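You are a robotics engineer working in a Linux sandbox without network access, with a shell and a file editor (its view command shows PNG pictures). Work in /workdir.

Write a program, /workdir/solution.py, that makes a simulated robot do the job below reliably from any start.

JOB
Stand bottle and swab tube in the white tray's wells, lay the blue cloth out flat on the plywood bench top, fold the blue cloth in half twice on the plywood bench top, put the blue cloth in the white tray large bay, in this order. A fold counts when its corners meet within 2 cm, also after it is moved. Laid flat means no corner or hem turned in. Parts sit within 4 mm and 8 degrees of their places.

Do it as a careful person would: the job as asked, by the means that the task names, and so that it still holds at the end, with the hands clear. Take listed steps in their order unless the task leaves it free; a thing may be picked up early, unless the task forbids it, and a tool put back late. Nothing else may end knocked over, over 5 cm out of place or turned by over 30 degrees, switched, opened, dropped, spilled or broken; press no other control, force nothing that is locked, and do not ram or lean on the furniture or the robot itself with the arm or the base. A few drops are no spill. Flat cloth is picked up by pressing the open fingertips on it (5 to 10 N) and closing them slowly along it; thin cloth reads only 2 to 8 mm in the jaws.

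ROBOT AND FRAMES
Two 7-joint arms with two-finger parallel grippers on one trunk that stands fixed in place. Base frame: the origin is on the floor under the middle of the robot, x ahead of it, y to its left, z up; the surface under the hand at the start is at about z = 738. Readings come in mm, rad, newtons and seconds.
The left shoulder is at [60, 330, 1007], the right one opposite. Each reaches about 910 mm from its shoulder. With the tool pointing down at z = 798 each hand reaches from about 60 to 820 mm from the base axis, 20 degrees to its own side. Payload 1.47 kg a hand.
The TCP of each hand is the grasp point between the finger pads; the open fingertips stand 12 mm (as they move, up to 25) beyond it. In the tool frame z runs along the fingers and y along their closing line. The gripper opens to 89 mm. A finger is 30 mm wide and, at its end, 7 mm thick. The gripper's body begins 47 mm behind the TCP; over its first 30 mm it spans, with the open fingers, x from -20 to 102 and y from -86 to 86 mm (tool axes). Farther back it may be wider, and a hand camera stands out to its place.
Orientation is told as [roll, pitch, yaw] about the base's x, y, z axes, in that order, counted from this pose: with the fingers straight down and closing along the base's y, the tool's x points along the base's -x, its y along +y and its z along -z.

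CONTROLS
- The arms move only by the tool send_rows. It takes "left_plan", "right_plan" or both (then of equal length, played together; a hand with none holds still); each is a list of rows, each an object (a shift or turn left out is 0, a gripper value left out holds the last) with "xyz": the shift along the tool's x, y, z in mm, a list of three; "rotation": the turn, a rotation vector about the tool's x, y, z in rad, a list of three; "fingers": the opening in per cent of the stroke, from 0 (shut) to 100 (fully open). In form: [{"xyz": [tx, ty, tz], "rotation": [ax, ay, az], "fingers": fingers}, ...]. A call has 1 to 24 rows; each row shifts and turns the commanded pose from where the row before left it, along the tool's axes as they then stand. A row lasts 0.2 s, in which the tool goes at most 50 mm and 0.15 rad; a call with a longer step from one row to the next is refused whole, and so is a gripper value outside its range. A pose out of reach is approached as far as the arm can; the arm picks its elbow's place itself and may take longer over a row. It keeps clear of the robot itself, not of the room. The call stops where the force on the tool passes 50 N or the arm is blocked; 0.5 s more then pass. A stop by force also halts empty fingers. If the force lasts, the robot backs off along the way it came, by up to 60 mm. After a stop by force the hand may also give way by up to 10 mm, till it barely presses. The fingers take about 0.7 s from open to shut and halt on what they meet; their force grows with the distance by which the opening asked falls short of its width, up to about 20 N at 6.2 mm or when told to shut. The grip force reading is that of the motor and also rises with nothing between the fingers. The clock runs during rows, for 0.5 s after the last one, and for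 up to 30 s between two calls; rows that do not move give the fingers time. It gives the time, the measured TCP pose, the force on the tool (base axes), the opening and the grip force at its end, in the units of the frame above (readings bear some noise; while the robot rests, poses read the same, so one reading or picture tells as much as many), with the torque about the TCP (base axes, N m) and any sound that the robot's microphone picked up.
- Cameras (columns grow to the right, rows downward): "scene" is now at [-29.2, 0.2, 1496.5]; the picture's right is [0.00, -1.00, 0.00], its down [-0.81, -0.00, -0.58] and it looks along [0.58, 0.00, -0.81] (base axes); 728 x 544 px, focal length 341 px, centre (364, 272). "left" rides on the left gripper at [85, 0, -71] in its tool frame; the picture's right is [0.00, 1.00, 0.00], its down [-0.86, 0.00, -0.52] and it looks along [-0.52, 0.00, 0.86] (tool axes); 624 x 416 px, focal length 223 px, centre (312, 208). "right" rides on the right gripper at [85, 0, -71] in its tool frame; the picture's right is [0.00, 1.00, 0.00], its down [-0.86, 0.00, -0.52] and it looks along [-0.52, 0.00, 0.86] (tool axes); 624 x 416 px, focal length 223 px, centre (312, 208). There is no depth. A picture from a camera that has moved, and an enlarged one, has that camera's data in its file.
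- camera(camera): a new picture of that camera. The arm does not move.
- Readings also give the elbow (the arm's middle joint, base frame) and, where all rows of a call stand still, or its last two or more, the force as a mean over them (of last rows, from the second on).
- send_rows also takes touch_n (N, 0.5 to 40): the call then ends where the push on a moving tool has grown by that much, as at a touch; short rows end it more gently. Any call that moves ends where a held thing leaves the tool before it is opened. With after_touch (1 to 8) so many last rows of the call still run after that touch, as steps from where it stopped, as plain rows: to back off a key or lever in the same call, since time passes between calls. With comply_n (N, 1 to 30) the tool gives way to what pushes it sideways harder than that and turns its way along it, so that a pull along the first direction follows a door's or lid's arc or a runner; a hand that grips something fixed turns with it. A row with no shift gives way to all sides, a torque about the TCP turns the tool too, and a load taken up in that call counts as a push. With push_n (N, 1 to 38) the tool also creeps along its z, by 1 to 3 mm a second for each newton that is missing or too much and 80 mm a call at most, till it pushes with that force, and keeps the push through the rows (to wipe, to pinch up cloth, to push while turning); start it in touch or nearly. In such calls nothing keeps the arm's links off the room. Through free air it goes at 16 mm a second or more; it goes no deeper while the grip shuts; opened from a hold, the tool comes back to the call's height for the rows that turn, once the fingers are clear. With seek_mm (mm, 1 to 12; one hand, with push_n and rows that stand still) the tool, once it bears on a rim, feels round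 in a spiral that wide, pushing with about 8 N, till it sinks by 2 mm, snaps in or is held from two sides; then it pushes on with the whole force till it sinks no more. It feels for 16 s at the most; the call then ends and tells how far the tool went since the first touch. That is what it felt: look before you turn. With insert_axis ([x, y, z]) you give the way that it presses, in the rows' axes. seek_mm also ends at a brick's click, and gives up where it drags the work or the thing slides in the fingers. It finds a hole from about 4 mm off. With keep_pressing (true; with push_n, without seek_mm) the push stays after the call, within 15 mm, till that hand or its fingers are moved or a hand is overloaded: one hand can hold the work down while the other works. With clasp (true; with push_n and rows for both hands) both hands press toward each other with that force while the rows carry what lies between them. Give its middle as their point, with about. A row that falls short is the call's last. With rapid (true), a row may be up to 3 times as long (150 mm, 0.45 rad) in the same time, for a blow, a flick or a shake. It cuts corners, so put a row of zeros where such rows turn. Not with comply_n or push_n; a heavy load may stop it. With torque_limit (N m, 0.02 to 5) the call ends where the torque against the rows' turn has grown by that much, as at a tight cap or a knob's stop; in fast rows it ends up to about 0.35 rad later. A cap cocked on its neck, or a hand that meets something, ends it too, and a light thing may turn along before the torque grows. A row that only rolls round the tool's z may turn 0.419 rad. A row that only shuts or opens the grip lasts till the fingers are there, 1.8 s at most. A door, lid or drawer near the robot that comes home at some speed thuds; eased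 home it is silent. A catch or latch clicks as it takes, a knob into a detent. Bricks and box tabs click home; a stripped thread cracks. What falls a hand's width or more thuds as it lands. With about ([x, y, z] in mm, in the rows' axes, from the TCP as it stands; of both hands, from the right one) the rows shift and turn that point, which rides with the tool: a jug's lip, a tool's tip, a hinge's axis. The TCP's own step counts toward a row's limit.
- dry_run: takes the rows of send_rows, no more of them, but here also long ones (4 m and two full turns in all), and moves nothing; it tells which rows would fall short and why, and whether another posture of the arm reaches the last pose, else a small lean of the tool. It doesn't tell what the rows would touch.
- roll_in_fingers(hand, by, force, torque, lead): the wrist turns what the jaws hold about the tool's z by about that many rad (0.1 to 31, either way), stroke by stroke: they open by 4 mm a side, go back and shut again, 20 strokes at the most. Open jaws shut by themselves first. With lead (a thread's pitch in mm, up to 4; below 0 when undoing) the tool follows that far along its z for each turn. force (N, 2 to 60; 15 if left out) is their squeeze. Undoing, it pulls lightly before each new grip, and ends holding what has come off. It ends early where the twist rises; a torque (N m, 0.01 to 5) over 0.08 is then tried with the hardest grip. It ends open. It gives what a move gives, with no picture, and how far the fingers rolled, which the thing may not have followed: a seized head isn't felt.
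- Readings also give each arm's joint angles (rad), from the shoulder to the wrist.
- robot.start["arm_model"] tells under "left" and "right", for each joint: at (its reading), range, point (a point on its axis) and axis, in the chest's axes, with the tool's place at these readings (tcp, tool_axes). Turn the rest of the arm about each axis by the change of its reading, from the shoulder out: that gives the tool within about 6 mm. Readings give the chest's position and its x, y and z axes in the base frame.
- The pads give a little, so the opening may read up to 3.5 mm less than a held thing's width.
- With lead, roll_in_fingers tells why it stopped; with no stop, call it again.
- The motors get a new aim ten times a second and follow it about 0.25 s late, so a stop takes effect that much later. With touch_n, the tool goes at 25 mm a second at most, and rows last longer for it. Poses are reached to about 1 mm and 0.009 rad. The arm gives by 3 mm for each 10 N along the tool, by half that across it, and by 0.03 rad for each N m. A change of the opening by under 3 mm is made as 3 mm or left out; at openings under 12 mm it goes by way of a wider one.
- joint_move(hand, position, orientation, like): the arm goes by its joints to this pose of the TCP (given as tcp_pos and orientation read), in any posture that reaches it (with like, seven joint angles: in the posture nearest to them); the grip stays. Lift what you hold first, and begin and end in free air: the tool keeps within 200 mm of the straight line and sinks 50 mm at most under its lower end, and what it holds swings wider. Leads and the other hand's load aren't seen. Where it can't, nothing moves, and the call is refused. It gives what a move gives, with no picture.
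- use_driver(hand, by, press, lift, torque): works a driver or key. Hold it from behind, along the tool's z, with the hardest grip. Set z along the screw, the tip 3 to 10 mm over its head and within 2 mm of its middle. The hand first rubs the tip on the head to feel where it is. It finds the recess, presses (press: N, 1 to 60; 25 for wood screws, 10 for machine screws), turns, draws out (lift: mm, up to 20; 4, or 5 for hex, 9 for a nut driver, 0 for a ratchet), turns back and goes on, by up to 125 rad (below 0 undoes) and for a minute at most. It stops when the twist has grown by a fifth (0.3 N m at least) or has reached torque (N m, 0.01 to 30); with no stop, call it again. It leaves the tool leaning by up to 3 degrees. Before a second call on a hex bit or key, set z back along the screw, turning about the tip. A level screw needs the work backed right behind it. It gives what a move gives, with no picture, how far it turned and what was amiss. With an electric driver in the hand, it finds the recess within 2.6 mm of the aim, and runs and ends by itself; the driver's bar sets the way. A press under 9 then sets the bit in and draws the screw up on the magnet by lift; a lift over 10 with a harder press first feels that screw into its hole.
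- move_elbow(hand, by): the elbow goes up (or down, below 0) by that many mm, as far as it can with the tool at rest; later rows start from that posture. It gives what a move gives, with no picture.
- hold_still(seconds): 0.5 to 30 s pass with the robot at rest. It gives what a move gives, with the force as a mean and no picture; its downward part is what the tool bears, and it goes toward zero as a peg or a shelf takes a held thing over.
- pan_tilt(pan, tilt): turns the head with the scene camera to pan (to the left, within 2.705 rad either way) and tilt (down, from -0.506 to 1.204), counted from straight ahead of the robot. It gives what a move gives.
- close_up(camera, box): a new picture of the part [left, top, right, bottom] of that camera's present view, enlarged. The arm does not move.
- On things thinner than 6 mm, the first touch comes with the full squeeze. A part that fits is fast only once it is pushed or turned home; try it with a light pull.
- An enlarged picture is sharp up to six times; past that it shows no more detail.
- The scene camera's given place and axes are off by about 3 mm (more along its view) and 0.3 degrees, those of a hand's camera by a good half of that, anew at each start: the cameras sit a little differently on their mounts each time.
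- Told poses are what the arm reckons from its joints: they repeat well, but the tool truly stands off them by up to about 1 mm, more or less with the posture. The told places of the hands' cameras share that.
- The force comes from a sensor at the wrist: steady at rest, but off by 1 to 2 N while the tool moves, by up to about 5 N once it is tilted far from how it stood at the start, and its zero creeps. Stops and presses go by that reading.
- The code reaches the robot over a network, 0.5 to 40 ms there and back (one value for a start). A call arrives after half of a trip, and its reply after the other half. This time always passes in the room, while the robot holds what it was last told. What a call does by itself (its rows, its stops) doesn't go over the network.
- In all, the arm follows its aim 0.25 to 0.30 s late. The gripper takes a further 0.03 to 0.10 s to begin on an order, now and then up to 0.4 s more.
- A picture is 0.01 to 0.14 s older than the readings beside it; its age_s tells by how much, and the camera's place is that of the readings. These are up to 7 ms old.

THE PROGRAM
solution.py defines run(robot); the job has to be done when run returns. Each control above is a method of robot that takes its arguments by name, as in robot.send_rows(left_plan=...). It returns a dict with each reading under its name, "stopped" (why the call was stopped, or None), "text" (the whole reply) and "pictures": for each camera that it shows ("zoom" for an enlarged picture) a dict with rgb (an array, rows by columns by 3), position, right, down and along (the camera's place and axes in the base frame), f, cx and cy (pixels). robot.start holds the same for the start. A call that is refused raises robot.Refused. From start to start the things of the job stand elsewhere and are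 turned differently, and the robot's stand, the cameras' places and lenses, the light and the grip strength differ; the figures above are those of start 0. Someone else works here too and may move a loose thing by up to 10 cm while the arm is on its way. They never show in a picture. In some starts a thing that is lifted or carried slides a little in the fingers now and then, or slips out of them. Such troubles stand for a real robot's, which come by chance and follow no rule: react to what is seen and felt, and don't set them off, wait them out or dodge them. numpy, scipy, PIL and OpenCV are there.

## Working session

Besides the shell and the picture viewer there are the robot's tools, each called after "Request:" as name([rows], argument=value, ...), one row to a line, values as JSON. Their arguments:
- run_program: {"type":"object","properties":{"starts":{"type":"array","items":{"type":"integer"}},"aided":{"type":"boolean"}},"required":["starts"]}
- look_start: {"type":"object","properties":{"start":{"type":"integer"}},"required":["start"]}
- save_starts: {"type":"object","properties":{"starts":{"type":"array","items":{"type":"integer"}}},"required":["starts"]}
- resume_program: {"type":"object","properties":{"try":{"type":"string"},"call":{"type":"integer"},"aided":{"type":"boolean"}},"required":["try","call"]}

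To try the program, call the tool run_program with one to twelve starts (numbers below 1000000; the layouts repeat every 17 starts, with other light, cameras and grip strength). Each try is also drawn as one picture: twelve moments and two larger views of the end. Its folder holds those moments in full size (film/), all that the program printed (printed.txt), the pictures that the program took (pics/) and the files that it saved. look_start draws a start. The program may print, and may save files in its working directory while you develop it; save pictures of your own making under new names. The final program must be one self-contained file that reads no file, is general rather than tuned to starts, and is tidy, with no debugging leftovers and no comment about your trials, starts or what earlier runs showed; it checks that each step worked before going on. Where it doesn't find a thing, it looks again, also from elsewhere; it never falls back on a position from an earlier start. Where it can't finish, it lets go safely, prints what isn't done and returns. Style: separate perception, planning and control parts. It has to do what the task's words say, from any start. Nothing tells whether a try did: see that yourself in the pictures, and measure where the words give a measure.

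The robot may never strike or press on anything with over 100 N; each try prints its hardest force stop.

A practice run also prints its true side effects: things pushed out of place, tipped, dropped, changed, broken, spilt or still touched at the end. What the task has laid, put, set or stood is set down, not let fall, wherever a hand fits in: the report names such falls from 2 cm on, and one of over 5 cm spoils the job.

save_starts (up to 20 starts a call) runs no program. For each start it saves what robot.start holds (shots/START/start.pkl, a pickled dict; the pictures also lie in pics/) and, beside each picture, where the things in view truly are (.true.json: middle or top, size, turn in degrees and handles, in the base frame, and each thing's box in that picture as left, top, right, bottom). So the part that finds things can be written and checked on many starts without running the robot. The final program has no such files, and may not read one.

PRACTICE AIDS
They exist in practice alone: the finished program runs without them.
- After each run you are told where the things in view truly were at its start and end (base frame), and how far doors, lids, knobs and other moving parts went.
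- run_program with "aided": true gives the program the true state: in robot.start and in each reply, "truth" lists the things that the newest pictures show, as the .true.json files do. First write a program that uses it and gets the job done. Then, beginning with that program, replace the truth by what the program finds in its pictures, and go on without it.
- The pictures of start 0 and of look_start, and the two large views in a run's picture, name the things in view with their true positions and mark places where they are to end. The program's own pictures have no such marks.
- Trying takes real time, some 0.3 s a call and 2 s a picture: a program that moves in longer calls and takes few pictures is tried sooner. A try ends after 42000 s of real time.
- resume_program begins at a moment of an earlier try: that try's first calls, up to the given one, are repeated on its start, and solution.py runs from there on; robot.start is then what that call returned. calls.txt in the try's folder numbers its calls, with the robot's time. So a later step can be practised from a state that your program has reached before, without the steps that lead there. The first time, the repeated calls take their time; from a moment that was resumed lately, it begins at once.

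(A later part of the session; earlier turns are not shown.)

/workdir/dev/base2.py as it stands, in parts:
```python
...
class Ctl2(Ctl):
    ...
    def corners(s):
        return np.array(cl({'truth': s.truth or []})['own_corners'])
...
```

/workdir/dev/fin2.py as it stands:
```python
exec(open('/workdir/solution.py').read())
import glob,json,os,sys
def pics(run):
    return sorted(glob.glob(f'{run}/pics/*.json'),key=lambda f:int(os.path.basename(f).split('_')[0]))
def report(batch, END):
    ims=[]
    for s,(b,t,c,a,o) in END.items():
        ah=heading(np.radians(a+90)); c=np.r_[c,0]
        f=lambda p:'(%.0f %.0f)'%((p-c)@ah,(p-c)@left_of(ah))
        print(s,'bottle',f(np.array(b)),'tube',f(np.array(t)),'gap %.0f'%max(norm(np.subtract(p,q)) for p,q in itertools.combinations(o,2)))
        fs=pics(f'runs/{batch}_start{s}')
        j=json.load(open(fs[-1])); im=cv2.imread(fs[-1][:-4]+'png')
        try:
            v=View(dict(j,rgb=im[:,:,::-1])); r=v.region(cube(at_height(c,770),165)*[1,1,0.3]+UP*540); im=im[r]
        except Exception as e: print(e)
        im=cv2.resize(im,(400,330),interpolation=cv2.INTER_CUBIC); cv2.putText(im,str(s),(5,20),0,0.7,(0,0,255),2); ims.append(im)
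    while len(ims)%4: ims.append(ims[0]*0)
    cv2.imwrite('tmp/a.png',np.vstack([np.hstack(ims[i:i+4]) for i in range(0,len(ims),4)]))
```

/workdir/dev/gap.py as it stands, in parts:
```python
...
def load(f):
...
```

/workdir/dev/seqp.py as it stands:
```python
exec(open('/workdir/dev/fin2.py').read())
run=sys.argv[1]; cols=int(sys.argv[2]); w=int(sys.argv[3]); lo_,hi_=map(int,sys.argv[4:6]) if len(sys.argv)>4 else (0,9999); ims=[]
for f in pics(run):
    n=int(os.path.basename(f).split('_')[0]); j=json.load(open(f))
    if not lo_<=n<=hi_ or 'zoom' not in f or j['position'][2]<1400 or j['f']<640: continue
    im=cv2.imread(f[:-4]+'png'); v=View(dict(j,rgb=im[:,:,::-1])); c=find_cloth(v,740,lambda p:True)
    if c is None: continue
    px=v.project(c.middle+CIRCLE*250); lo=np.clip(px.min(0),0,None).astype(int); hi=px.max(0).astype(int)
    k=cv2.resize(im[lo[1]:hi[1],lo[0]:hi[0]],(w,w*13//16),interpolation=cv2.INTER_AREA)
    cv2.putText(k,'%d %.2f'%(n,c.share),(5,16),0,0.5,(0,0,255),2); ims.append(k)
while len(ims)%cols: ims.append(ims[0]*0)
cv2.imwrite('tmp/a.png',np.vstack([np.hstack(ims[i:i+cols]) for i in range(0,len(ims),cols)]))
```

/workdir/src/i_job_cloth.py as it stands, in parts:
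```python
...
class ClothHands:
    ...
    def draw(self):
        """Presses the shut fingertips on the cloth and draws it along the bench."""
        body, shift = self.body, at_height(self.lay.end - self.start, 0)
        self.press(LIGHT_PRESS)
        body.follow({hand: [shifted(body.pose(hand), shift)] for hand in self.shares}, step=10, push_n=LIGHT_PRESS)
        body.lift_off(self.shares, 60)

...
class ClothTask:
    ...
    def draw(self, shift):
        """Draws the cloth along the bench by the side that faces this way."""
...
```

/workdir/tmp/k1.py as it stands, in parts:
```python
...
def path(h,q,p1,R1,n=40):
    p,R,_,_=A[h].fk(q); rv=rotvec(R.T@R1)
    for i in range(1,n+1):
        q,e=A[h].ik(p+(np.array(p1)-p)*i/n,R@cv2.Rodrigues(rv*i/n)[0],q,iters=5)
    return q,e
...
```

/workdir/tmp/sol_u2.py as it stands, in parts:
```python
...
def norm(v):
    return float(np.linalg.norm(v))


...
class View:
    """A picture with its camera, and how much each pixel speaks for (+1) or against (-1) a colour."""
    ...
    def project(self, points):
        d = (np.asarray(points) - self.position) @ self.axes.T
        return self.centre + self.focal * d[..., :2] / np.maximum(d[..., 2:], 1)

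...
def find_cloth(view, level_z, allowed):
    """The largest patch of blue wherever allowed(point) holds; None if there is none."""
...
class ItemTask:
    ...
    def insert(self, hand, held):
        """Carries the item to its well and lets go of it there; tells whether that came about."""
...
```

View /workdir/tmp/a.png

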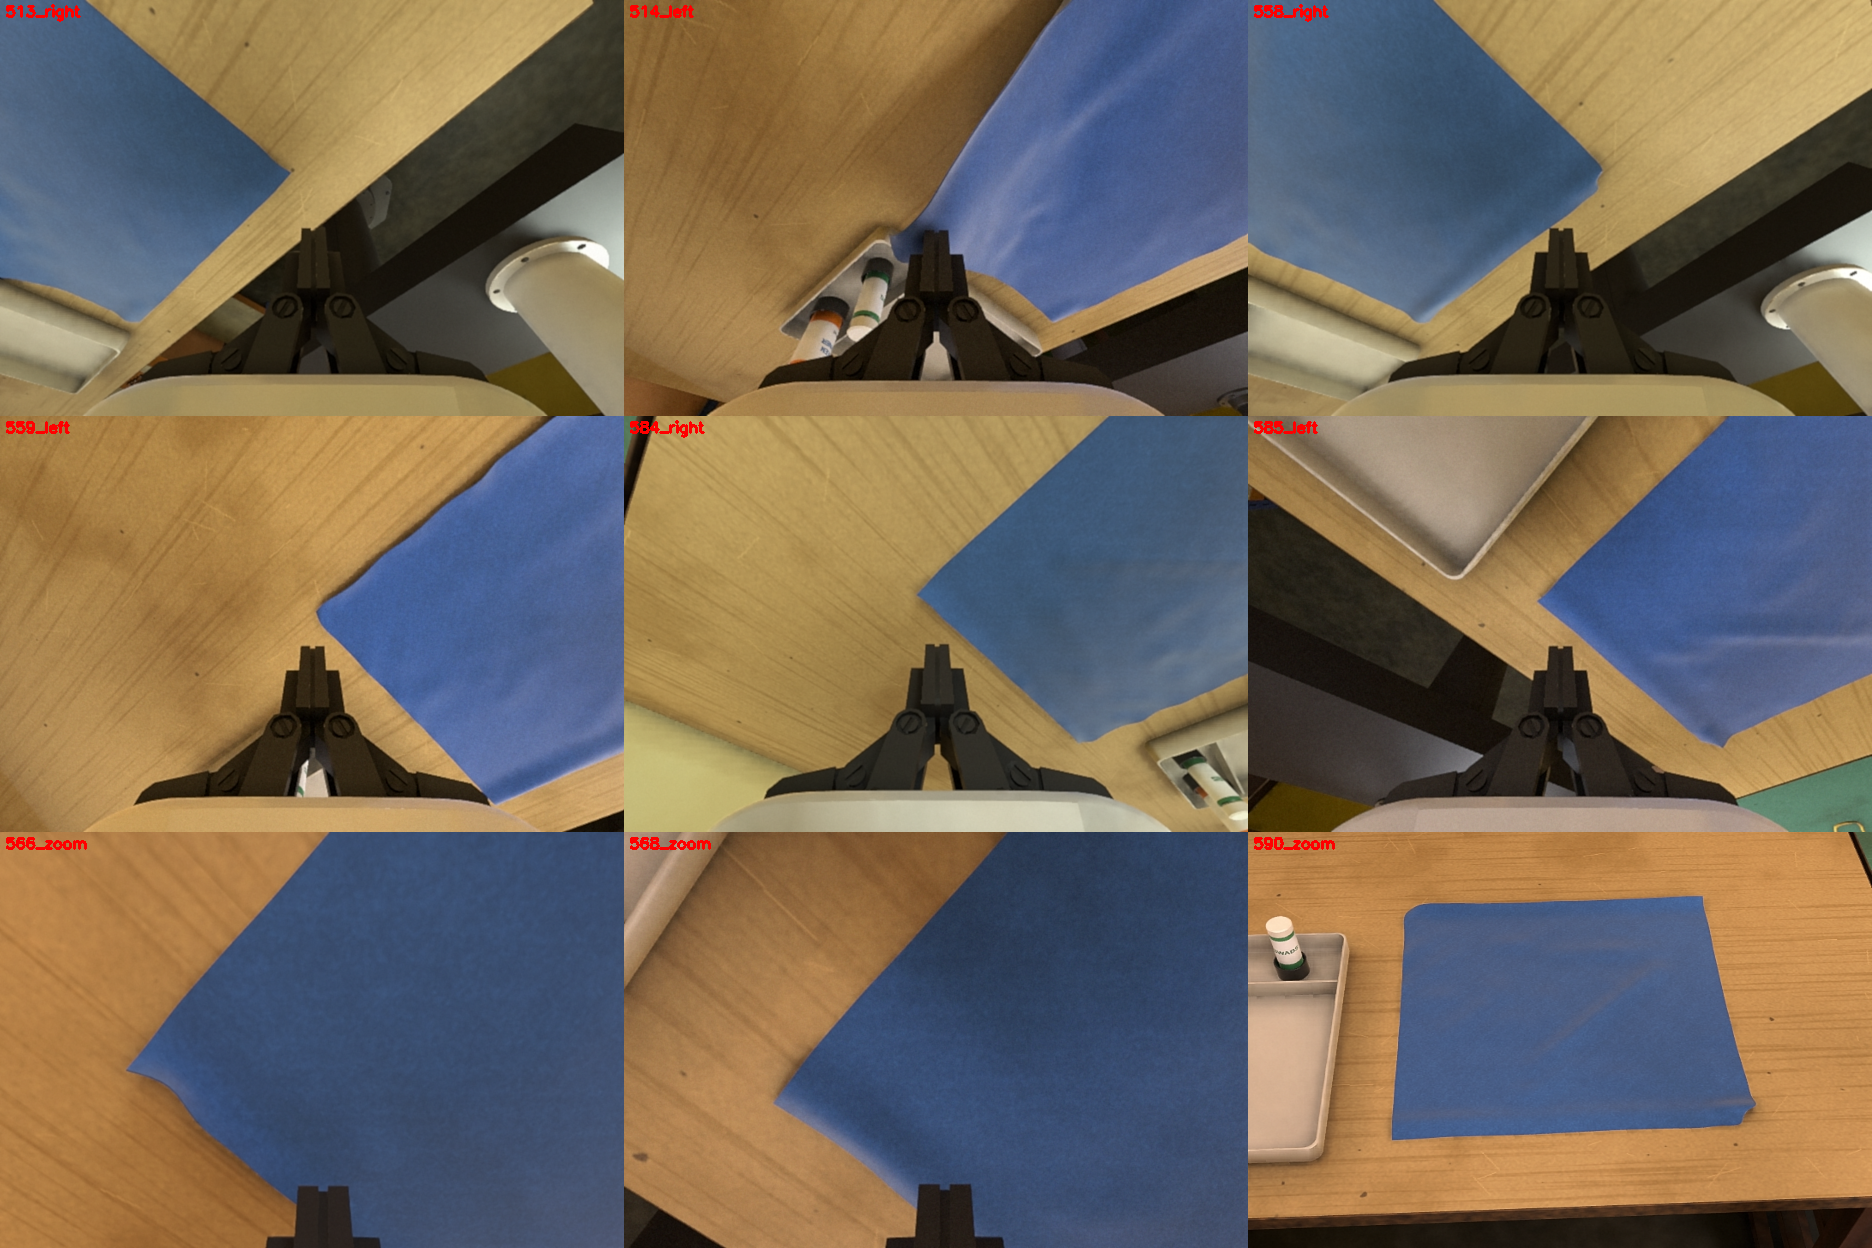

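Request:
run_program(starts=[312,313,314,315,316,1017,2018,3019,4020,5021,6022,7023], aided=false)

```text
start 312: the program ran to its end; ended at 1504 s after 802 calls; force stops 0; side effects: none; picture: runs/080_start312/film.png
truly, at the start (base frame, mm): orange cleaner bottle middle [508.0, -157.0, 752.0], turned -86.0 degrees; green swab tube middle [486.0, -221.0, 746.0], turned -71.0 degrees; blue cloth middle [656.0, -151.0, 754.0], its own corners [[784.0, -202.0, 734.0], [731.0, -123.0, 734.0], [580.0, -96.0, 734.0], [609.0, -219.0, 737.0]], 28% lying open; plywood bench top top [723.0, 304.0, 734.0], turned -84.0 degrees; white tray large bay top [482.0, 379.0, 737.0], turned -84.0 degrees; white cleaning tray middle [519.0, 383.0, 748.0], turned -84.0 degrees
truly, at the end (base frame, mm): orange cleaner bottle middle [626.0, 446.0, 798.0], turned -56.0 degrees; green swab tube middle [637.0, 340.0, 778.0], turned -86.0 degrees; blue cloth middle [483.0, 376.0, 740.0], its own corners [[419.0, 291.0, 740.0], [414.0, 288.0, 748.0], [414.0, 290.0, 748.0], [415.0, 290.0, 738.0]], 26% lying open; plywood bench top top [723.0, 304.0, 734.0], turned -84.0 degrees; white tray large bay top [482.0, 378.0, 737.0], turned -84.0 degrees; white cleaning tray middle [519.0, 382.0, 748.0], turned -84.0 degrees
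The cloth lies flat.
The corners lie 16 mm apart.
The cloth lies flat.
The corners lie 11 mm apart.
The corners lie 8 mm apart.
Done.

start 313: the program ran to its end; ended at 552 s after 303 calls; force stops 0; side effects: none; picture: runs/080_start313/film.png
truly, at the start (base frame, mm): orange cleaner bottle middle [446.0, -131.0, 765.0], turned -78.0 degrees; green swab tube middle [468.0, -234.0, 759.0], turned -100.0 degrees; blue cloth middle [622.0, -160.0, 768.0], its own corners [[745.0, -219.0, 747.0], [698.0, -137.0, 747.0], [548.0, -99.0, 749.0], [576.0, -217.0, 767.0]], 27% lying open; plywood bench top top [716.0, 290.0, 746.0], turned -87.0 degrees; white tray large bay top [479.0, 379.0, 750.0], turned -87.0 degrees; white cleaning tray middle [517.0, 381.0, 761.0], turned -87.0 degrees
truly, at the end (base frame, mm): orange cleaner bottle middle [630.0, 440.0, 812.0], turned -75.0 degrees; green swab tube middle [634.0, 331.0, 792.0], turned -76.0 degrees; blue cloth middle [487.0, 375.0, 753.0], its own corners [[412.0, 288.0, 752.0], [414.0, 292.0, 751.0], [416.0, 291.0, 751.0], [416.0, 290.0, 752.0]], 25% lying open; plywood bench top top [716.0, 290.0, 746.0], turned -87.0 degrees; white tray large bay top [479.0, 379.0, 750.0], turned -87.0 degrees; white cleaning tray middle [517.0, 381.0, 761.0], turned -87.0 degrees
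The cloth lies flat.
The corners lie 5 mm apart.
The corners lie 1 mm apart.
Done.

start 314: the program ran to its end; ended at 958 s after 502 calls; force stops 0; side effects: none; picture: runs/080_start314/film.png
truly, at the start (base frame, mm): orange cleaner bottle middle [425.0, -215.0, 756.0], turned -84.0 degrees; green swab tube middle [396.0, -309.0, 751.0], turned -80.0 degrees; blue cloth middle [583.0, -224.0, 759.0], its own corners [[711.0, -269.0, 738.0], [655.0, -192.0, 738.0], [505.0, -176.0, 738.0], [541.0, -291.0, 747.0]], 27% lying open; plywood bench top top [624.0, 234.0, 738.0], turned -81.0 degrees; white tray large bay top [379.0, 295.0, 742.0], turned -81.0 degrees; white cleaning tray middle [415.0, 301.0, 752.0], turned -81.0 degrees
truly, at the end (base frame, mm): orange cleaner bottle middle [519.0, 367.0, 802.0], turned -35.0 degrees; green swab tube middle [532.0, 261.0, 783.0], turned -17.0 degrees; blue cloth middle [373.0, 286.0, 745.0], its own corners [[305.0, 199.0, 743.0], [307.0, 202.0, 743.0], [301.0, 203.0, 742.0], [305.0, 200.0, 744.0]], 26% lying open; plywood bench top top [624.0, 234.0, 738.0], turned -81.0 degrees; white tray large bay top [377.0, 294.0, 742.0], turned -82.0 degrees; white cleaning tray middle [414.0, 299.0, 752.0], turned -82.0 degrees
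The cloth lies flat.
The fold is uneven; its sides measure 174 177 162 161 mm.
The cloth lies flat.
The corners lie 11 mm apart.
The corners lie 8 mm apart.
Done.

start 315: the program ran to its end; ended at 921 s after 462 calls; force stops 0; side effects: none; picture: runs/080_start315/film.png
truly, at the start (base frame, mm): orange cleaner bottle middle [377.0, -159.0, 764.0], turned -95.0 degrees; green swab tube middle [368.0, -230.0, 758.0], turned -112.0 degrees; blue cloth middle [539.0, -197.0, 766.0], its own corners [[655.0, -269.0, 746.0], [617.0, -182.0, 746.0], [471.0, -121.0, 750.0], [481.0, -253.0, 752.0]], 28% lying open; plywood bench top top [683.0, 240.0, 745.0], turned -94.0 degrees; white tray large bay top [458.0, 355.0, 749.0], turned -94.0 degrees; white cleaning tray middle [495.0, 353.0, 760.0], turned -94.0 degrees
truly, at the end (base frame, mm): orange cleaner bottle middle [607.0, 396.0, 809.0], turned -83.0 degrees; green swab tube middle [596.0, 292.0, 790.0], turned -61.0 degrees; blue cloth middle [451.0, 354.0, 752.0], its own corners [[391.0, 286.0, 760.0], [365.0, 285.0, 753.0], [367.0, 288.0, 751.0], [368.0, 281.0, 752.0]], 27% lying open; plywood bench top top [683.0, 240.0, 745.0], turned -94.0 degrees; white tray large bay top [455.0, 359.0, 749.0], turned -96.0 degrees; white cleaning tray middle [492.0, 355.0, 760.0], turned -96.0 degrees; test monitor middle [649.0, -659.0, 842.0], turned -94.0 degrees
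The cloth lies flat.
The corners lie 13 mm apart.
The corners lie 8 mm apart.
Done.

start 316: the program ran to its end; ended at 595 s after 326 calls; force stops 0; side effects: none; picture: runs/080_start316/film.png
truly, at the start (base frame, mm): orange cleaner bottle middle [450.0, -218.0, 759.0], turned -93.0 degrees; green swab tube middle [457.0, -297.0, 753.0], turned -68.0 degrees; blue cloth middle [591.0, -226.0, 763.0], its own corners [[718.0, -275.0, 742.0], [664.0, -198.0, 742.0], [514.0, -174.0, 742.0], [546.0, -292.0, 750.0]], 27% lying open; plywood bench top top [648.0, 229.0, 741.0], turned -83.0 degrees; white tray large bay top [406.0, 299.0, 745.0], turned -83.0 degrees; white cleaning tray middle [442.0, 304.0, 755.0], turned -83.0 degrees
truly, at the end (base frame, mm): orange cleaner bottle middle [544.0, 368.0, 804.0], turned -42.0 degrees; green swab tube middle [556.0, 264.0, 785.0], turned -87.0 degrees; blue cloth middle [408.0, 294.0, 747.0], its own corners [[344.0, 205.0, 746.0], [338.0, 205.0, 746.0], [335.0, 207.0, 747.0], [340.0, 208.0, 745.0]], 27% lying open; plywood bench top top [648.0, 229.0, 741.0], turned -83.0 degrees; white tray large bay top [406.0, 299.0, 745.0], turned -83.0 degrees; white cleaning tray middle [442.0, 304.0, 755.0], turned -83.0 degrees
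The cloth lies flat.
The corners lie 9 mm apart.
The corners lie 5 mm apart.
Done.

start 1017: the program ran to its end; ended at 540 s after 293 calls; force stops 0; side effects: none; picture: runs/080_start1017/film.png
truly, at the start (base frame, mm): orange cleaner bottle middle [352.0, -143.0, 749.0], turned -85.0 degrees; green swab tube middle [388.0, -241.0, 743.0], turned -87.0 degrees; blue cloth middle [559.0, -216.0, 752.0], its own corners [[680.0, -276.0, 731.0], [634.0, -194.0, 731.0], [485.0, -154.0, 734.0], [512.0, -273.0, 751.0]], 27% lying open; plywood bench top top [656.0, 233.0, 730.0], turned -88.0 degrees; white tray large bay top [420.0, 324.0, 734.0], turned -88.0 degrees; white cleaning tray middle [457.0, 326.0, 745.0], turned -88.0 degrees
truly, at the end (base frame, mm): orange cleaner bottle middle [569.0, 383.0, 795.0], turned -75.0 degrees; green swab tube middle [572.0, 274.0, 776.0], turned -17.0 degrees; blue cloth middle [424.0, 315.0, 737.0], its own corners [[357.0, 228.0, 737.0], [348.0, 226.0, 739.0], [350.0, 234.0, 739.0], [352.0, 233.0, 737.0]], 27% lying open; plywood bench top top [656.0, 233.0, 730.0], turned -88.0 degrees; white tray large bay top [420.0, 324.0, 734.0], turned -88.0 degrees; white cleaning tray middle [457.0, 325.0, 745.0], turned -88.0 degrees
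The cloth lies flat.
The corners lie 11 mm apart.
The corners lie 3 mm apart.
Done.

start 2018: the program ran to its end; ended at 553 s after 292 calls; force stops 0; side effects: none; picture: runs/080_start2018/film.png
truly, at the start (base frame, mm): orange cleaner bottle middle [410.0, -111.0, 759.0], turned -80.0 degrees; green swab tube middle [390.0, -213.0, 753.0], turned -63.0 degrees; blue cloth middle [579.0, -142.0, 762.0], its own corners [[699.0, -206.0, 741.0], [656.0, -123.0, 741.0], [508.0, -79.0, 744.0], [531.0, -198.0, 762.0]], 27% lying open; plywood bench top top [690.0, 303.0, 741.0], turned -90.0 degrees; white tray large bay top [458.0, 402.0, 744.0], turned -90.0 degrees; white cleaning tray middle [495.0, 402.0, 755.0], turned -90.0 degrees
truly, at the end (base frame, mm): orange cleaner bottle middle [607.0, 463.0, 803.0], turned -73.0 degrees; green swab tube middle [603.0, 360.0, 784.0], turned -70.0 degrees; blue cloth middle [454.0, 418.0, 747.0], its own corners [[372.0, 342.0, 749.0], [372.0, 347.0, 750.0], [369.0, 348.0, 745.0], [373.0, 340.0, 748.0]], 26% lying open; plywood bench top top [690.0, 303.0, 741.0], turned -90.0 degrees; white tray large bay top [459.0, 415.0, 744.0], turned -92.0 degrees; white cleaning tray middle [495.0, 414.0, 755.0], turned -92.0 degrees; test monitor middle [722.0, -597.0, 837.0], turned -90.0 degrees
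The cloth lies flat.
The corners lie 10 mm apart.
The corners lie 9 mm apart.
Done.

start 3019: the program ran to its end; ended at 550 s after 301 calls; force stops 0; side effects: none; picture: runs/080_start3019/film.png
truly, at the start (base frame, mm): orange cleaner bottle middle [450.0, -218.0, 759.0], turned -93.0 degrees; green swab tube middle [457.0, -297.0, 753.0], turned -68.0 degrees; blue cloth middle [591.0, -226.0, 763.0], its own corners [[718.0, -275.0, 742.0], [664.0, -198.0, 742.0], [514.0, -174.0, 742.0], [546.0, -292.0, 750.0]], 27% lying open; plywood bench top top [648.0, 229.0, 741.0], turned -83.0 degrees; white tray large bay top [406.0, 299.0, 745.0], turned -83.0 degrees; white cleaning tray middle [442.0, 304.0, 755.0], turned -83.0 degrees
truly, at the end (base frame, mm): orange cleaner bottle middle [544.0, 368.0, 804.0], turned -118.0 degrees; green swab tube middle [552.0, 264.0, 785.0], turned -86.0 degrees; blue cloth middle [404.0, 295.0, 747.0], its own corners [[331.0, 207.0, 748.0], [334.0, 208.0, 747.0], [338.0, 209.0, 746.0], [335.0, 209.0, 745.0]], 25% lying open; plywood bench top top [648.0, 229.0, 741.0], turned -83.0 degrees; white tray large bay top [404.0, 301.0, 745.0], turned -84.0 degrees; white cleaning tray middle [440.0, 305.0, 755.0], turned -84.0 degrees
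The bottle slipped.
The cloth lies flat.
The corners lie 7 mm apart.
The corners lie 1 mm apart.
Done.

start 4020: the program ran to its end; ended at 533 s after 299 calls; force stops 0; side effects: none; picture: runs/080_start4020/film.png
truly, at the start (base frame, mm): orange cleaner bottle middle [425.0, -215.0, 756.0], turned -84.0 degrees; green swab tube middle [396.0, -309.0, 751.0], turned -80.0 degrees; blue cloth middle [583.0, -224.0, 759.0], its own corners [[711.0, -269.0, 738.0], [655.0, -192.0, 738.0], [505.0, -176.0, 738.0], [541.0, -291.0, 747.0]], 27% lying open; plywood bench top top [624.0, 234.0, 738.0], turned -81.0 degrees; white tray large bay top [379.0, 295.0, 742.0], turned -81.0 degrees; white cleaning tray middle [415.0, 301.0, 752.0], turned -81.0 degrees
truly, at the end (base frame, mm): orange cleaner bottle middle [518.0, 372.0, 802.0], turned -34.0 degrees; green swab tube middle [536.0, 265.0, 783.0], turned -17.0 degrees; blue cloth middle [372.0, 286.0, 744.0], its own corners [[306.0, 194.0, 743.0], [307.0, 196.0, 744.0], [301.0, 200.0, 742.0], [309.0, 197.0, 743.0]], 25% lying open; plywood bench top top [624.0, 234.0, 738.0], turned -81.0 degrees; white tray large bay top [379.0, 295.0, 742.0], turned -81.0 degrees; white cleaning tray middle [415.0, 301.0, 752.0], turned -81.0 degrees
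The cloth lies flat.
The corners lie 9 mm apart.
The corners lie 9 mm apart.
Done.

start 5021: the program ran to its end; ended at 546 s after 292 calls; force stops 0; side effects: none; picture: runs/080_start5021/film.png
truly, at the start (base frame, mm): orange cleaner bottle middle [508.0, -157.0, 752.0], turned -86.0 degrees; green swab tube middle [486.0, -221.0, 746.0], turned -71.0 degrees; blue cloth middle [656.0, -151.0, 754.0], its own corners [[784.0, -202.0, 734.0], [731.0, -123.0, 734.0], [580.0, -96.0, 734.0], [609.0, -219.0, 737.0]], 28% lying open; plywood bench top top [723.0, 304.0, 734.0], turned -84.0 degrees; white tray large bay top [482.0, 379.0, 737.0], turned -84.0 degrees; white cleaning tray middle [519.0, 383.0, 748.0], turned -84.0 degrees
truly, at the end (base frame, mm): orange cleaner bottle middle [626.0, 448.0, 798.0], turned -60.0 degrees; green swab tube middle [638.0, 340.0, 778.0], turned -86.0 degrees; blue cloth middle [482.0, 376.0, 740.0], its own corners [[408.0, 295.0, 738.0], [411.0, 291.0, 738.0], [408.0, 290.0, 739.0], [407.0, 294.0, 749.0]], 25% lying open; plywood bench top top [723.0, 304.0, 734.0], turned -84.0 degrees; white tray large bay top [482.0, 379.0, 737.0], turned -84.0 degrees; white cleaning tray middle [519.0, 382.0, 748.0], turned -84.0 degrees
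The cloth lies flat.
The corners lie 10 mm apart.
The corners lie 4 mm apart.
Done.

start 6022: the program ran to its end; ended at 689 s after 387 calls; force stops 0; side effects: none; picture: runs/080_start6022/film.png
truly, at the start (base frame, mm): orange cleaner bottle middle [358.0, -93.0, 751.0], turned -111.0 degrees; green swab tube middle [397.0, -184.0, 745.0], turned -67.0 degrees; blue cloth middle [552.0, -158.0, 754.0], its own corners [[660.0, -241.0, 733.0], [630.0, -152.0, 733.0], [492.0, -84.0, 736.0], [496.0, -205.0, 754.0]], 27% lying open; plywood bench top top [735.0, 262.0, 733.0], turned -99.0 degrees; white tray large bay top [522.0, 398.0, 736.0], turned -99.0 degrees; white cleaning tray middle [558.0, 392.0, 747.0], turned -99.0 degrees
truly, at the end (base frame, mm): orange cleaner bottle middle [676.0, 426.0, 796.0], turned -74.0 degrees; green swab tube middle [659.0, 322.0, 777.0], turned -85.0 degrees; blue cloth middle [521.0, 399.0, 739.0], its own corners [[432.0, 332.0, 738.0], [435.0, 335.0, 737.0], [429.0, 333.0, 743.0], [432.0, 333.0, 742.0]], 26% lying open; plywood bench top top [735.0, 262.0, 733.0], turned -99.0 degrees; white tray large bay top [522.0, 399.0, 736.0], turned -99.0 degrees; white cleaning tray middle [558.0, 393.0, 747.0], turned -99.0 degrees; test monitor middle [617.0, -630.0, 829.0], turned -99.0 degrees
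The cloth lies flat.
The corners lie 6 mm apart.
The corners lie 4 mm apart.
Done.

start 7023: the program ran to its end; ended at 636 s after 331 calls; force stops 0; side effects: none; picture: runs/080_start7023/film.png
truly, at the start (base frame, mm): orange cleaner bottle middle [427.0, -161.0, 760.0], turned -85.0 degrees; green swab tube middle [424.0, -218.0, 754.0], turned -91.0 degrees; blue cloth middle [579.0, -156.0, 762.0], its own corners [[704.0, -212.0, 742.0], [654.0, -131.0, 742.0], [504.0, -99.0, 742.0], [529.0, -219.0, 753.0]], 28% lying open; plywood bench top top [659.0, 296.0, 742.0], turned -86.0 degrees; white tray large bay top [421.0, 378.0, 745.0], turned -86.0 degrees; white cleaning tray middle [457.0, 381.0, 756.0], turned -86.0 degrees
truly, at the end (base frame, mm): orange cleaner bottle middle [561.0, 440.0, 804.0], turned 114.0 degrees; green swab tube middle [569.0, 337.0, 785.0], turned -74.0 degrees; blue cloth middle [418.0, 375.0, 748.0], its own corners [[341.0, 293.0, 746.0], [345.0, 291.0, 746.0], [343.0, 291.0, 747.0], [343.0, 291.0, 748.0]], 25% lying open; plywood bench top top [659.0, 296.0, 742.0], turned -86.0 degrees; white tray large bay top [421.0, 379.0, 745.0], turned -86.0 degrees; white cleaning tray middle [457.0, 381.0, 756.0], turned -86.0 degrees
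The cloth lies flat.
The corners lie 9 mm apart.
The corners lie 4 mm apart.
Done.
```

```bash
cd /workdir && python dev/seqp.py runs/080_start315 7 270 && cp tmp/a.png tmp/b.png && python - <<'E'
exec(open('/workdir/dev/fin2.py').read())
fs=[f for f in pics('runs/080_start315') if 'zoom' in f and json.load(open(f))['position'][2]<1400][-2:]
print(fs)
cv2.imwrite('tmp/a.png',np.hstack([cv2.imread(f[:-4]+'png') for f in fs]))
E
```

```text
['runs/080_start315/pics/486_zoom.json', 'runs/080_start315/pics/508_zoom.json']
```

View /workdir/tmp/a.png

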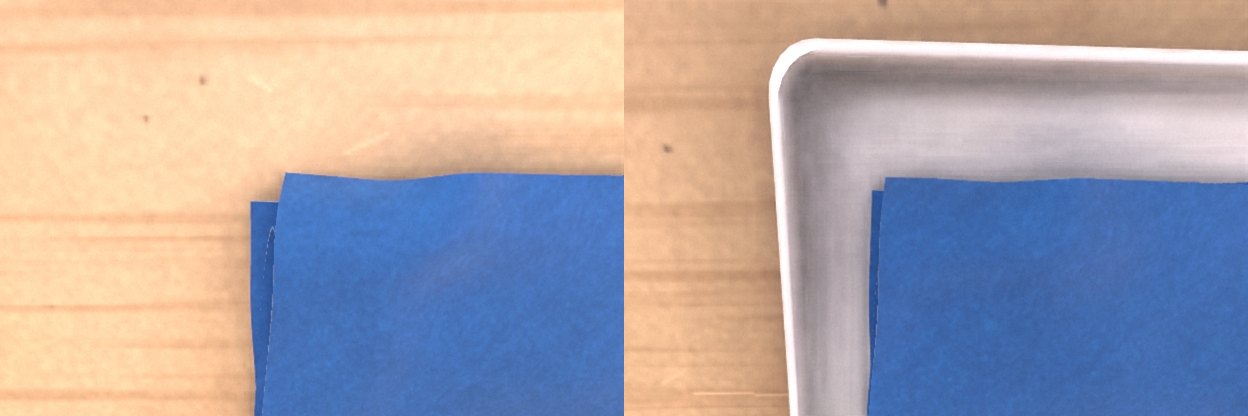

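View /workdir/tmp/b.png

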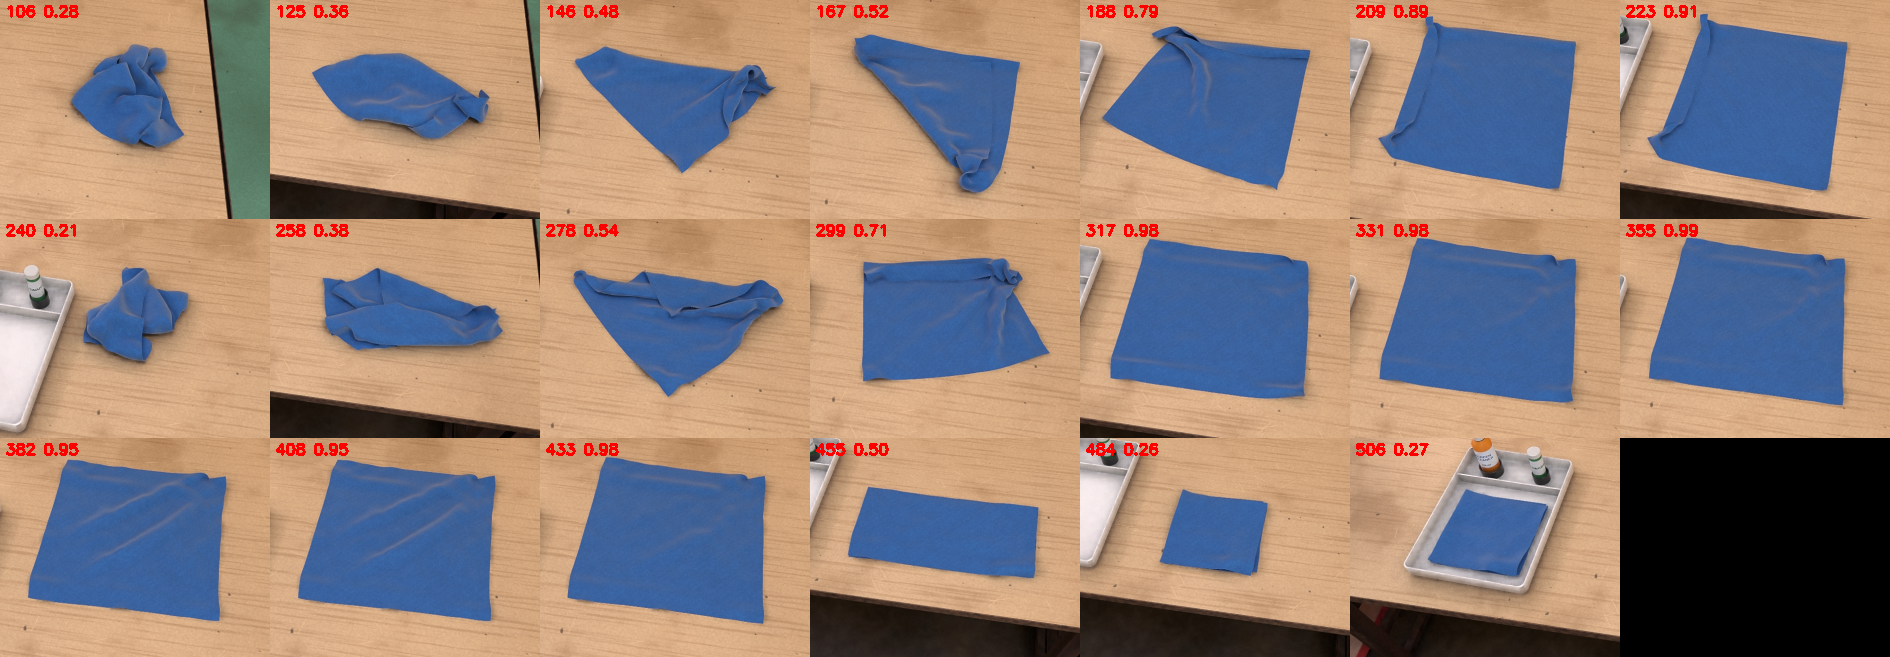

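```bash
cd /workdir && cat > tmp/hid.py <<'E'
import glob,re,numpy as np
rows=[]
for log in sorted(glob.glob('runs/0[5-7][0-9]_*/log.txt')):
    L=open(log).read().split('\n'); d=log[5:-8]; snap=0; cur=None
    for l in L:
        m=re.search(r'snap (\d+)',l)
        if m: snap=int(m[1])
        m=re.search(r'say G([23])=(\d+)',l)
        if m: cur=dict(run=d,n=int(m[1]),g=int(m[2]),snap=snap,k=None,R=False,off=''); rows.append(cur); continue
        if cur is None: continue
        if 'offsets' in l: cur['off']=l.split('offsets')[1]
        m=re.search(r'say k(\d+)',l)
        if m: cur['k']=int(m[1])
        if 'say R ' in l: cur['R']=True
        if '>> #' in l: cur=None
import collections
print(collections.Counter(r['run'][:3] for r in rows if r['n']==2))
for r in rows:
    if r['g']>=17 and not r['R'] and r['g']<70 and r['run']>='058': print(r['run'],'G%d=%d'%(r['n'],r['g']),'snap',r['snap'],'k',r['k'],r['off'])
E
python tmp/hid.py
```

```text
Counter({'068': 38, '062': 19, '078': 19, '050': 12, '073': 12, '077': 12, '056': 11, '076': 7, '063': 2, '067': 2, '051': 1, '055': 1, '059': 1, '060': 1, '061': 1, '064': 1})
059_start2 G2=22 snap 19 k None  (18 -7 0) (20 -5 6) (3 -1 2)
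060_start2 G2=19 snap 17 k None  (8 -1 0) (18 -3 5) (4 0 3)
061_start2 G2=21 snap 17 k None  (6 2 1) (20 -1 6) (12 -2 5)
062_start34 G2=20 snap 66 k None  (15 4 0) (20 -2 1) (19 1 1)
062_start34 G2=45 snap 147 k None  (3 -2 1) (38 -24 1) (15 -16 18)
062_start34 G2=25 snap 279 k None  (17 -7 0) (20 -14 7) (18 -3 7)
062_start36 G2=21 snap 75 k None  (13 -14 -1) (15 -14 3) (10 -12 3)
062_start36 G2=22 snap 133 k None  (17 -14 0) (15 -9 1) (5 -5 2)
062_start37 G2=17 snap 75 k None  (14 -3 2) (16 2 4) (14 5 3)
062_start38 G3=30 snap 77 k None  (-2 -3 1) (-13 8 5) (-28 5 8)
062_start39 G2=20 snap 74 k None  (16 -13 0) (17 -9 1) (2 -1 2)
062_start39 G2=22 snap 145 k None  (17 -3 0) (22 -4 0) (19 -6 2)
062_start40 G2=18 snap 200 k None  (3 -3 1) (3 1 6) (-6 -10 14)
062_start40 G3=27 snap 203 k None  (4 -5 0) (4 -4 7) (-16 -16 15)
062_start42 G2=19 snap 66 k None  (18 -1 0) (19 0 3) (1 6 4)
062_start42 G2=17 snap 142 k None  (15 -1 0) (16 7 1) (12 3 3)
062_start43 G3=19 snap 106 k None  (2 -1 6) (4 1 8) (-13 8 9)
062_start44 G2=18 snap 133 k None  (12 -14 2) (14 -7 4) (8 -6 4)
062_start44 G2=18 snap 198 k None  (5 4 0) (5 5 1) (-5 0 15)
063_start36 G2=21 snap 13 k None  (16 -14 0) (18 -7 2) (9 -4 3)
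063_start36 G2=21 snap 15 k None  (16 -14 0) (18 -7 3) (9 -4 3)
067_start2 G3=19 snap 26 k None  (7 -0 1) (14 -4 7) (-5 -6 5)
068_start45 G3=19 snap 111 k None  (-2 -5 0) (-2 -12 4) (-18 -0 3)
068_start45 G2=17 snap 179 k None  (16 -6 0) (14 -7 5) (12 -2 7)
068_start45 G2=17 snap 184 k None  (15 -7 0) (13 -8 5) (11 -3 7)
068_start45 G3=37 snap 192 k None  (11 -5 -2) (11 -15 8) (2 -37 2)
068_start47 G2=18 snap 80 k None  (13 4 0) (17 -7 0) (13 -7 2)
068_start47 G2=19 snap 85 k None  (14 4 0) (17 -8 1) (5 -6 3)
068_start48 G2=58 snap 146 k None  (11 -1 2) (51 -27 1) (44 -23 5)
068_start48 G2=58 snap 151 k None  (11 -2 2) (50 -29 1) (42 -25 5)
068_start50 G2=19 snap 73 k None  (18 -4 0) (16 1 0) (17 5 2)
068_start50 G2=19 snap 78 k None  (18 -4 -1) (15 -3 1) (9 2 2)
068_start51 G2=19 snap 84 k None  (16 -11 -1) (16 -11 0) (16 -8 0)
068_start51 G2=19 snap 89 k None  (15 -11 -1) (14 -11 1) (10 -7 0)
068_start51 G2=17 snap 165 k None  (10 -4 0) (16 -4 -1) (17 0 -1)
068_start52 G3=22 snap 91 k None  (10 -7 3) (6 -8 10) (-10 -10 12)
068_start53 G3=19 snap 201 k None  (-2 -3 2) (1 -3 8) (-16 3 5)
068_start54 G2=23 snap 150 k None  (7 -5 1) (-1 -22 4) (13 -4 4)
068_start54 G2=23 snap 155 k None  (7 -5 2) (-2 -23 3) (9 -5 4)
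068_start54 G3=36 snap 167 k None  (-3 -5 3) (-17 -31 -4) (-7 -15 -2)
068_start54 G3=26 snap 247 k None  (2 -3 1) (-5 -10 3) (-21 6 9)
068_start56 G3=56 snap 129 k None  (0 0 1) (-28 -6 -2) (-55 10 -8)
068_start56 G2=23 snap 207 k None  (21 -5 0) (19 -12 6) (17 -7 14)
068_start56 G2=23 snap 212 k None  (21 -5 0) (18 -12 8) (15 -9 15)
073_start110 G2=18 snap 79 k None  (7 -4 1) (13 -3 3) (-2 7 3)
073_start124 G2=21 snap 75 k None  (14 -4 0) (11 -5 5) (0 4 14)
077_start200 G2=26 snap 83 k None  (10 -8 0) (9 -3 2) (-3 9 15)
077_start200 G3=19 snap 95 k None  (9 -6 -1) (6 -2 1) (2 2 14)
078_start204 G2=20 snap 212 k None  (14 -7 0) (13 -3 7) (-0 7 0)
078_start229 G2=25 snap 79 k None  (16 -3 0) (14 1 0) (-0 15 7)
078_start229 G2=25 snap 191 k None  (22 -9 0) (23 -11 3) (3 -2 1)
078_start230 G2=41 snap 165 k None  (2 3 1) (35 -21 3) (10 2 7)
```

```bash
cd /workdir && for r in 078_start230 068_start54 068_start48 062_start34; do echo $r; grep -o "z[0-9]* diag.\{0,130\}G2=[0-9]*" runs/$r/printed.txt | grep -E "G2=(41|23|58|45)"; done; cat > tmp/g1.py <<'E'
import glob,re,numpy as np
n=0
for log in sorted(glob.glob('runs/0[5-7][0-9]_*/log.txt')):
    L=open(log).read().split('\n'); d=log[5:-8]; snap=0
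    for i,l in enumerate(L):
        m=re.search(r'snap (\d+)',l)
        if m: snap=int(m[1])
        m=re.search(r'say G1 \((.*) (.*)\) \((.*) (.*)\)',l)
        if m:
            n+=1; v=np.array(m.groups(),float).reshape(2,2)
            if np.linalg.norm(v,axis=1).max()>=13:
                g2=next((x.split('say ')[1] for x in L[i+1:i+260] if 'say G2' in x or 'say R' in x),None)
                print(d,snap,l.split('say')[1],g2)
print(n)
E
python tmp/g1.py
```

```text
078_start230
z9 diag 465 469 fold1L o 2.3 2.3 50 G1 (0 1) (-4 4) fold2 un(r2.0) o 3.1 27 G2=41
068_start54
z8 diag 472 450 fold1 o 2.3 2.3 e-4 e-2 50 G1 (-1 -1) (14 -18) fold2 o 3.7 e0 O 3.2 3.7 26 G2=23 D 27 G2=23
068_start48
z8 diag 465 468 fold1 o 1.9 2.4 e-2 e-6 52 G1 (-2 -1) (2 1) fold2 un(r1.6) o 3.6 e-3 O 2.9 3.6 29 G2=58 D 29 G2=58
062_start34
z16 diag 472 463 fold1 o 2.0 2.3 e-3 e-8 53 G1 (3 2) (-1 10) fold2 o 3.2 e-1 O 2.9 3.2 27 G2=45
050_start19 58  G1 (8 18) (-16 18) None
050_start8 66  G1 (-1 10) (-16 12) G2=15
056_start43 60  G1 (0 -12) (-18 -6) G2=96
056_start45 93  G1 (-0 -3) (-23 -0) G2=16
062_start34 270  G1 (3 -6) (-8 -12) G2=25
062_start40 191  G1 (3 0) (-9 12) G2=18
062_start44 189  G1 (-2 3) (-4 13) G2=18
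068_start54 140  G1 (-1 -1) (14 -18) G2=23
073_start142 106  G1 (2 -1) (-6 -12) G2=11
077_start214 170  G1 (1 1) (-5 -12) G2=11
077_start214 174  G1 (1 1) (-8 -11) G2=11
077_start214 178  G1 (1 1) (-8 -11) G2=11
077_start222 57  G1 (5 12) (-11 14) G2=14
077_start222 61  G1 (6 11) (-11 14) G2=14
077_start222 65  G1 (6 10) (-12 13) G2=14
078_start229 186  G1 (5 -12) (-17 -9) G2=25
141
```

```bash
cd /workdir && python - <<'E'
exec(open('/workdir/dev/fin2.py').read())
sys.path.insert(0,'dev'); import view as vw
o=np.array([[391.0, 286.0, 760.0], [365.0, 285.0, 753.0], [367.0, 288.0, 751.0], [368.0, 281.0, 752.0]])
def enh(im):
    g=im[:,:,0].astype(float); m=(im[:,:,0].astype(int)-im[:,:,2])>40; lo,hi=np.percentile(g[m],[0.5,99.9])
    return cv2.cvtColor(np.clip((g-lo)/(hi-lo)*255,0,255).astype(np.uint8),cv2.COLOR_GRAY2BGR)
ims=[]
for n,mark in ((486,0),(508,1),(506,1),(484,0),(455,0)):
    f='runs/080_start315/pics/%d_zoom.json'%n; j=json.load(open(f)); im=cv2.imread(f[:-4]+'png'); v=View(dict(j,rgb=im[:,:,::-1])); e=enh(im)
    if mark:
        for i,(u,w) in enumerate(v.project(o)): cv2.circle(e,(int(u),int(w)),2,(0,0,255) if i==0 else (0,255,0),1)
    if j['position'][2]>1400:
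        c=find_cloth(v,748,lambda p:True); k=c.sheet.corners[np.argmin(c.sheet.corners@[1,1,0])]; u,w=v.project(k[None])[0].astype(int); e=e[w-70:w+20,u-90:u+45]
    ims.append(cv2.resize(e,(624,416),interpolation=cv2.INTER_CUBIC))
ims.append(cv2.resize(vw.draw('runs/078_start230/snap165_scene.pkl')[130:430,140:590],(624,416)))
cv2.imwrite('tmp/a.png',np.vstack([np.hstack(ims[:3]),np.hstack(ims[3:])]))
E
```

```text
(no output)
```

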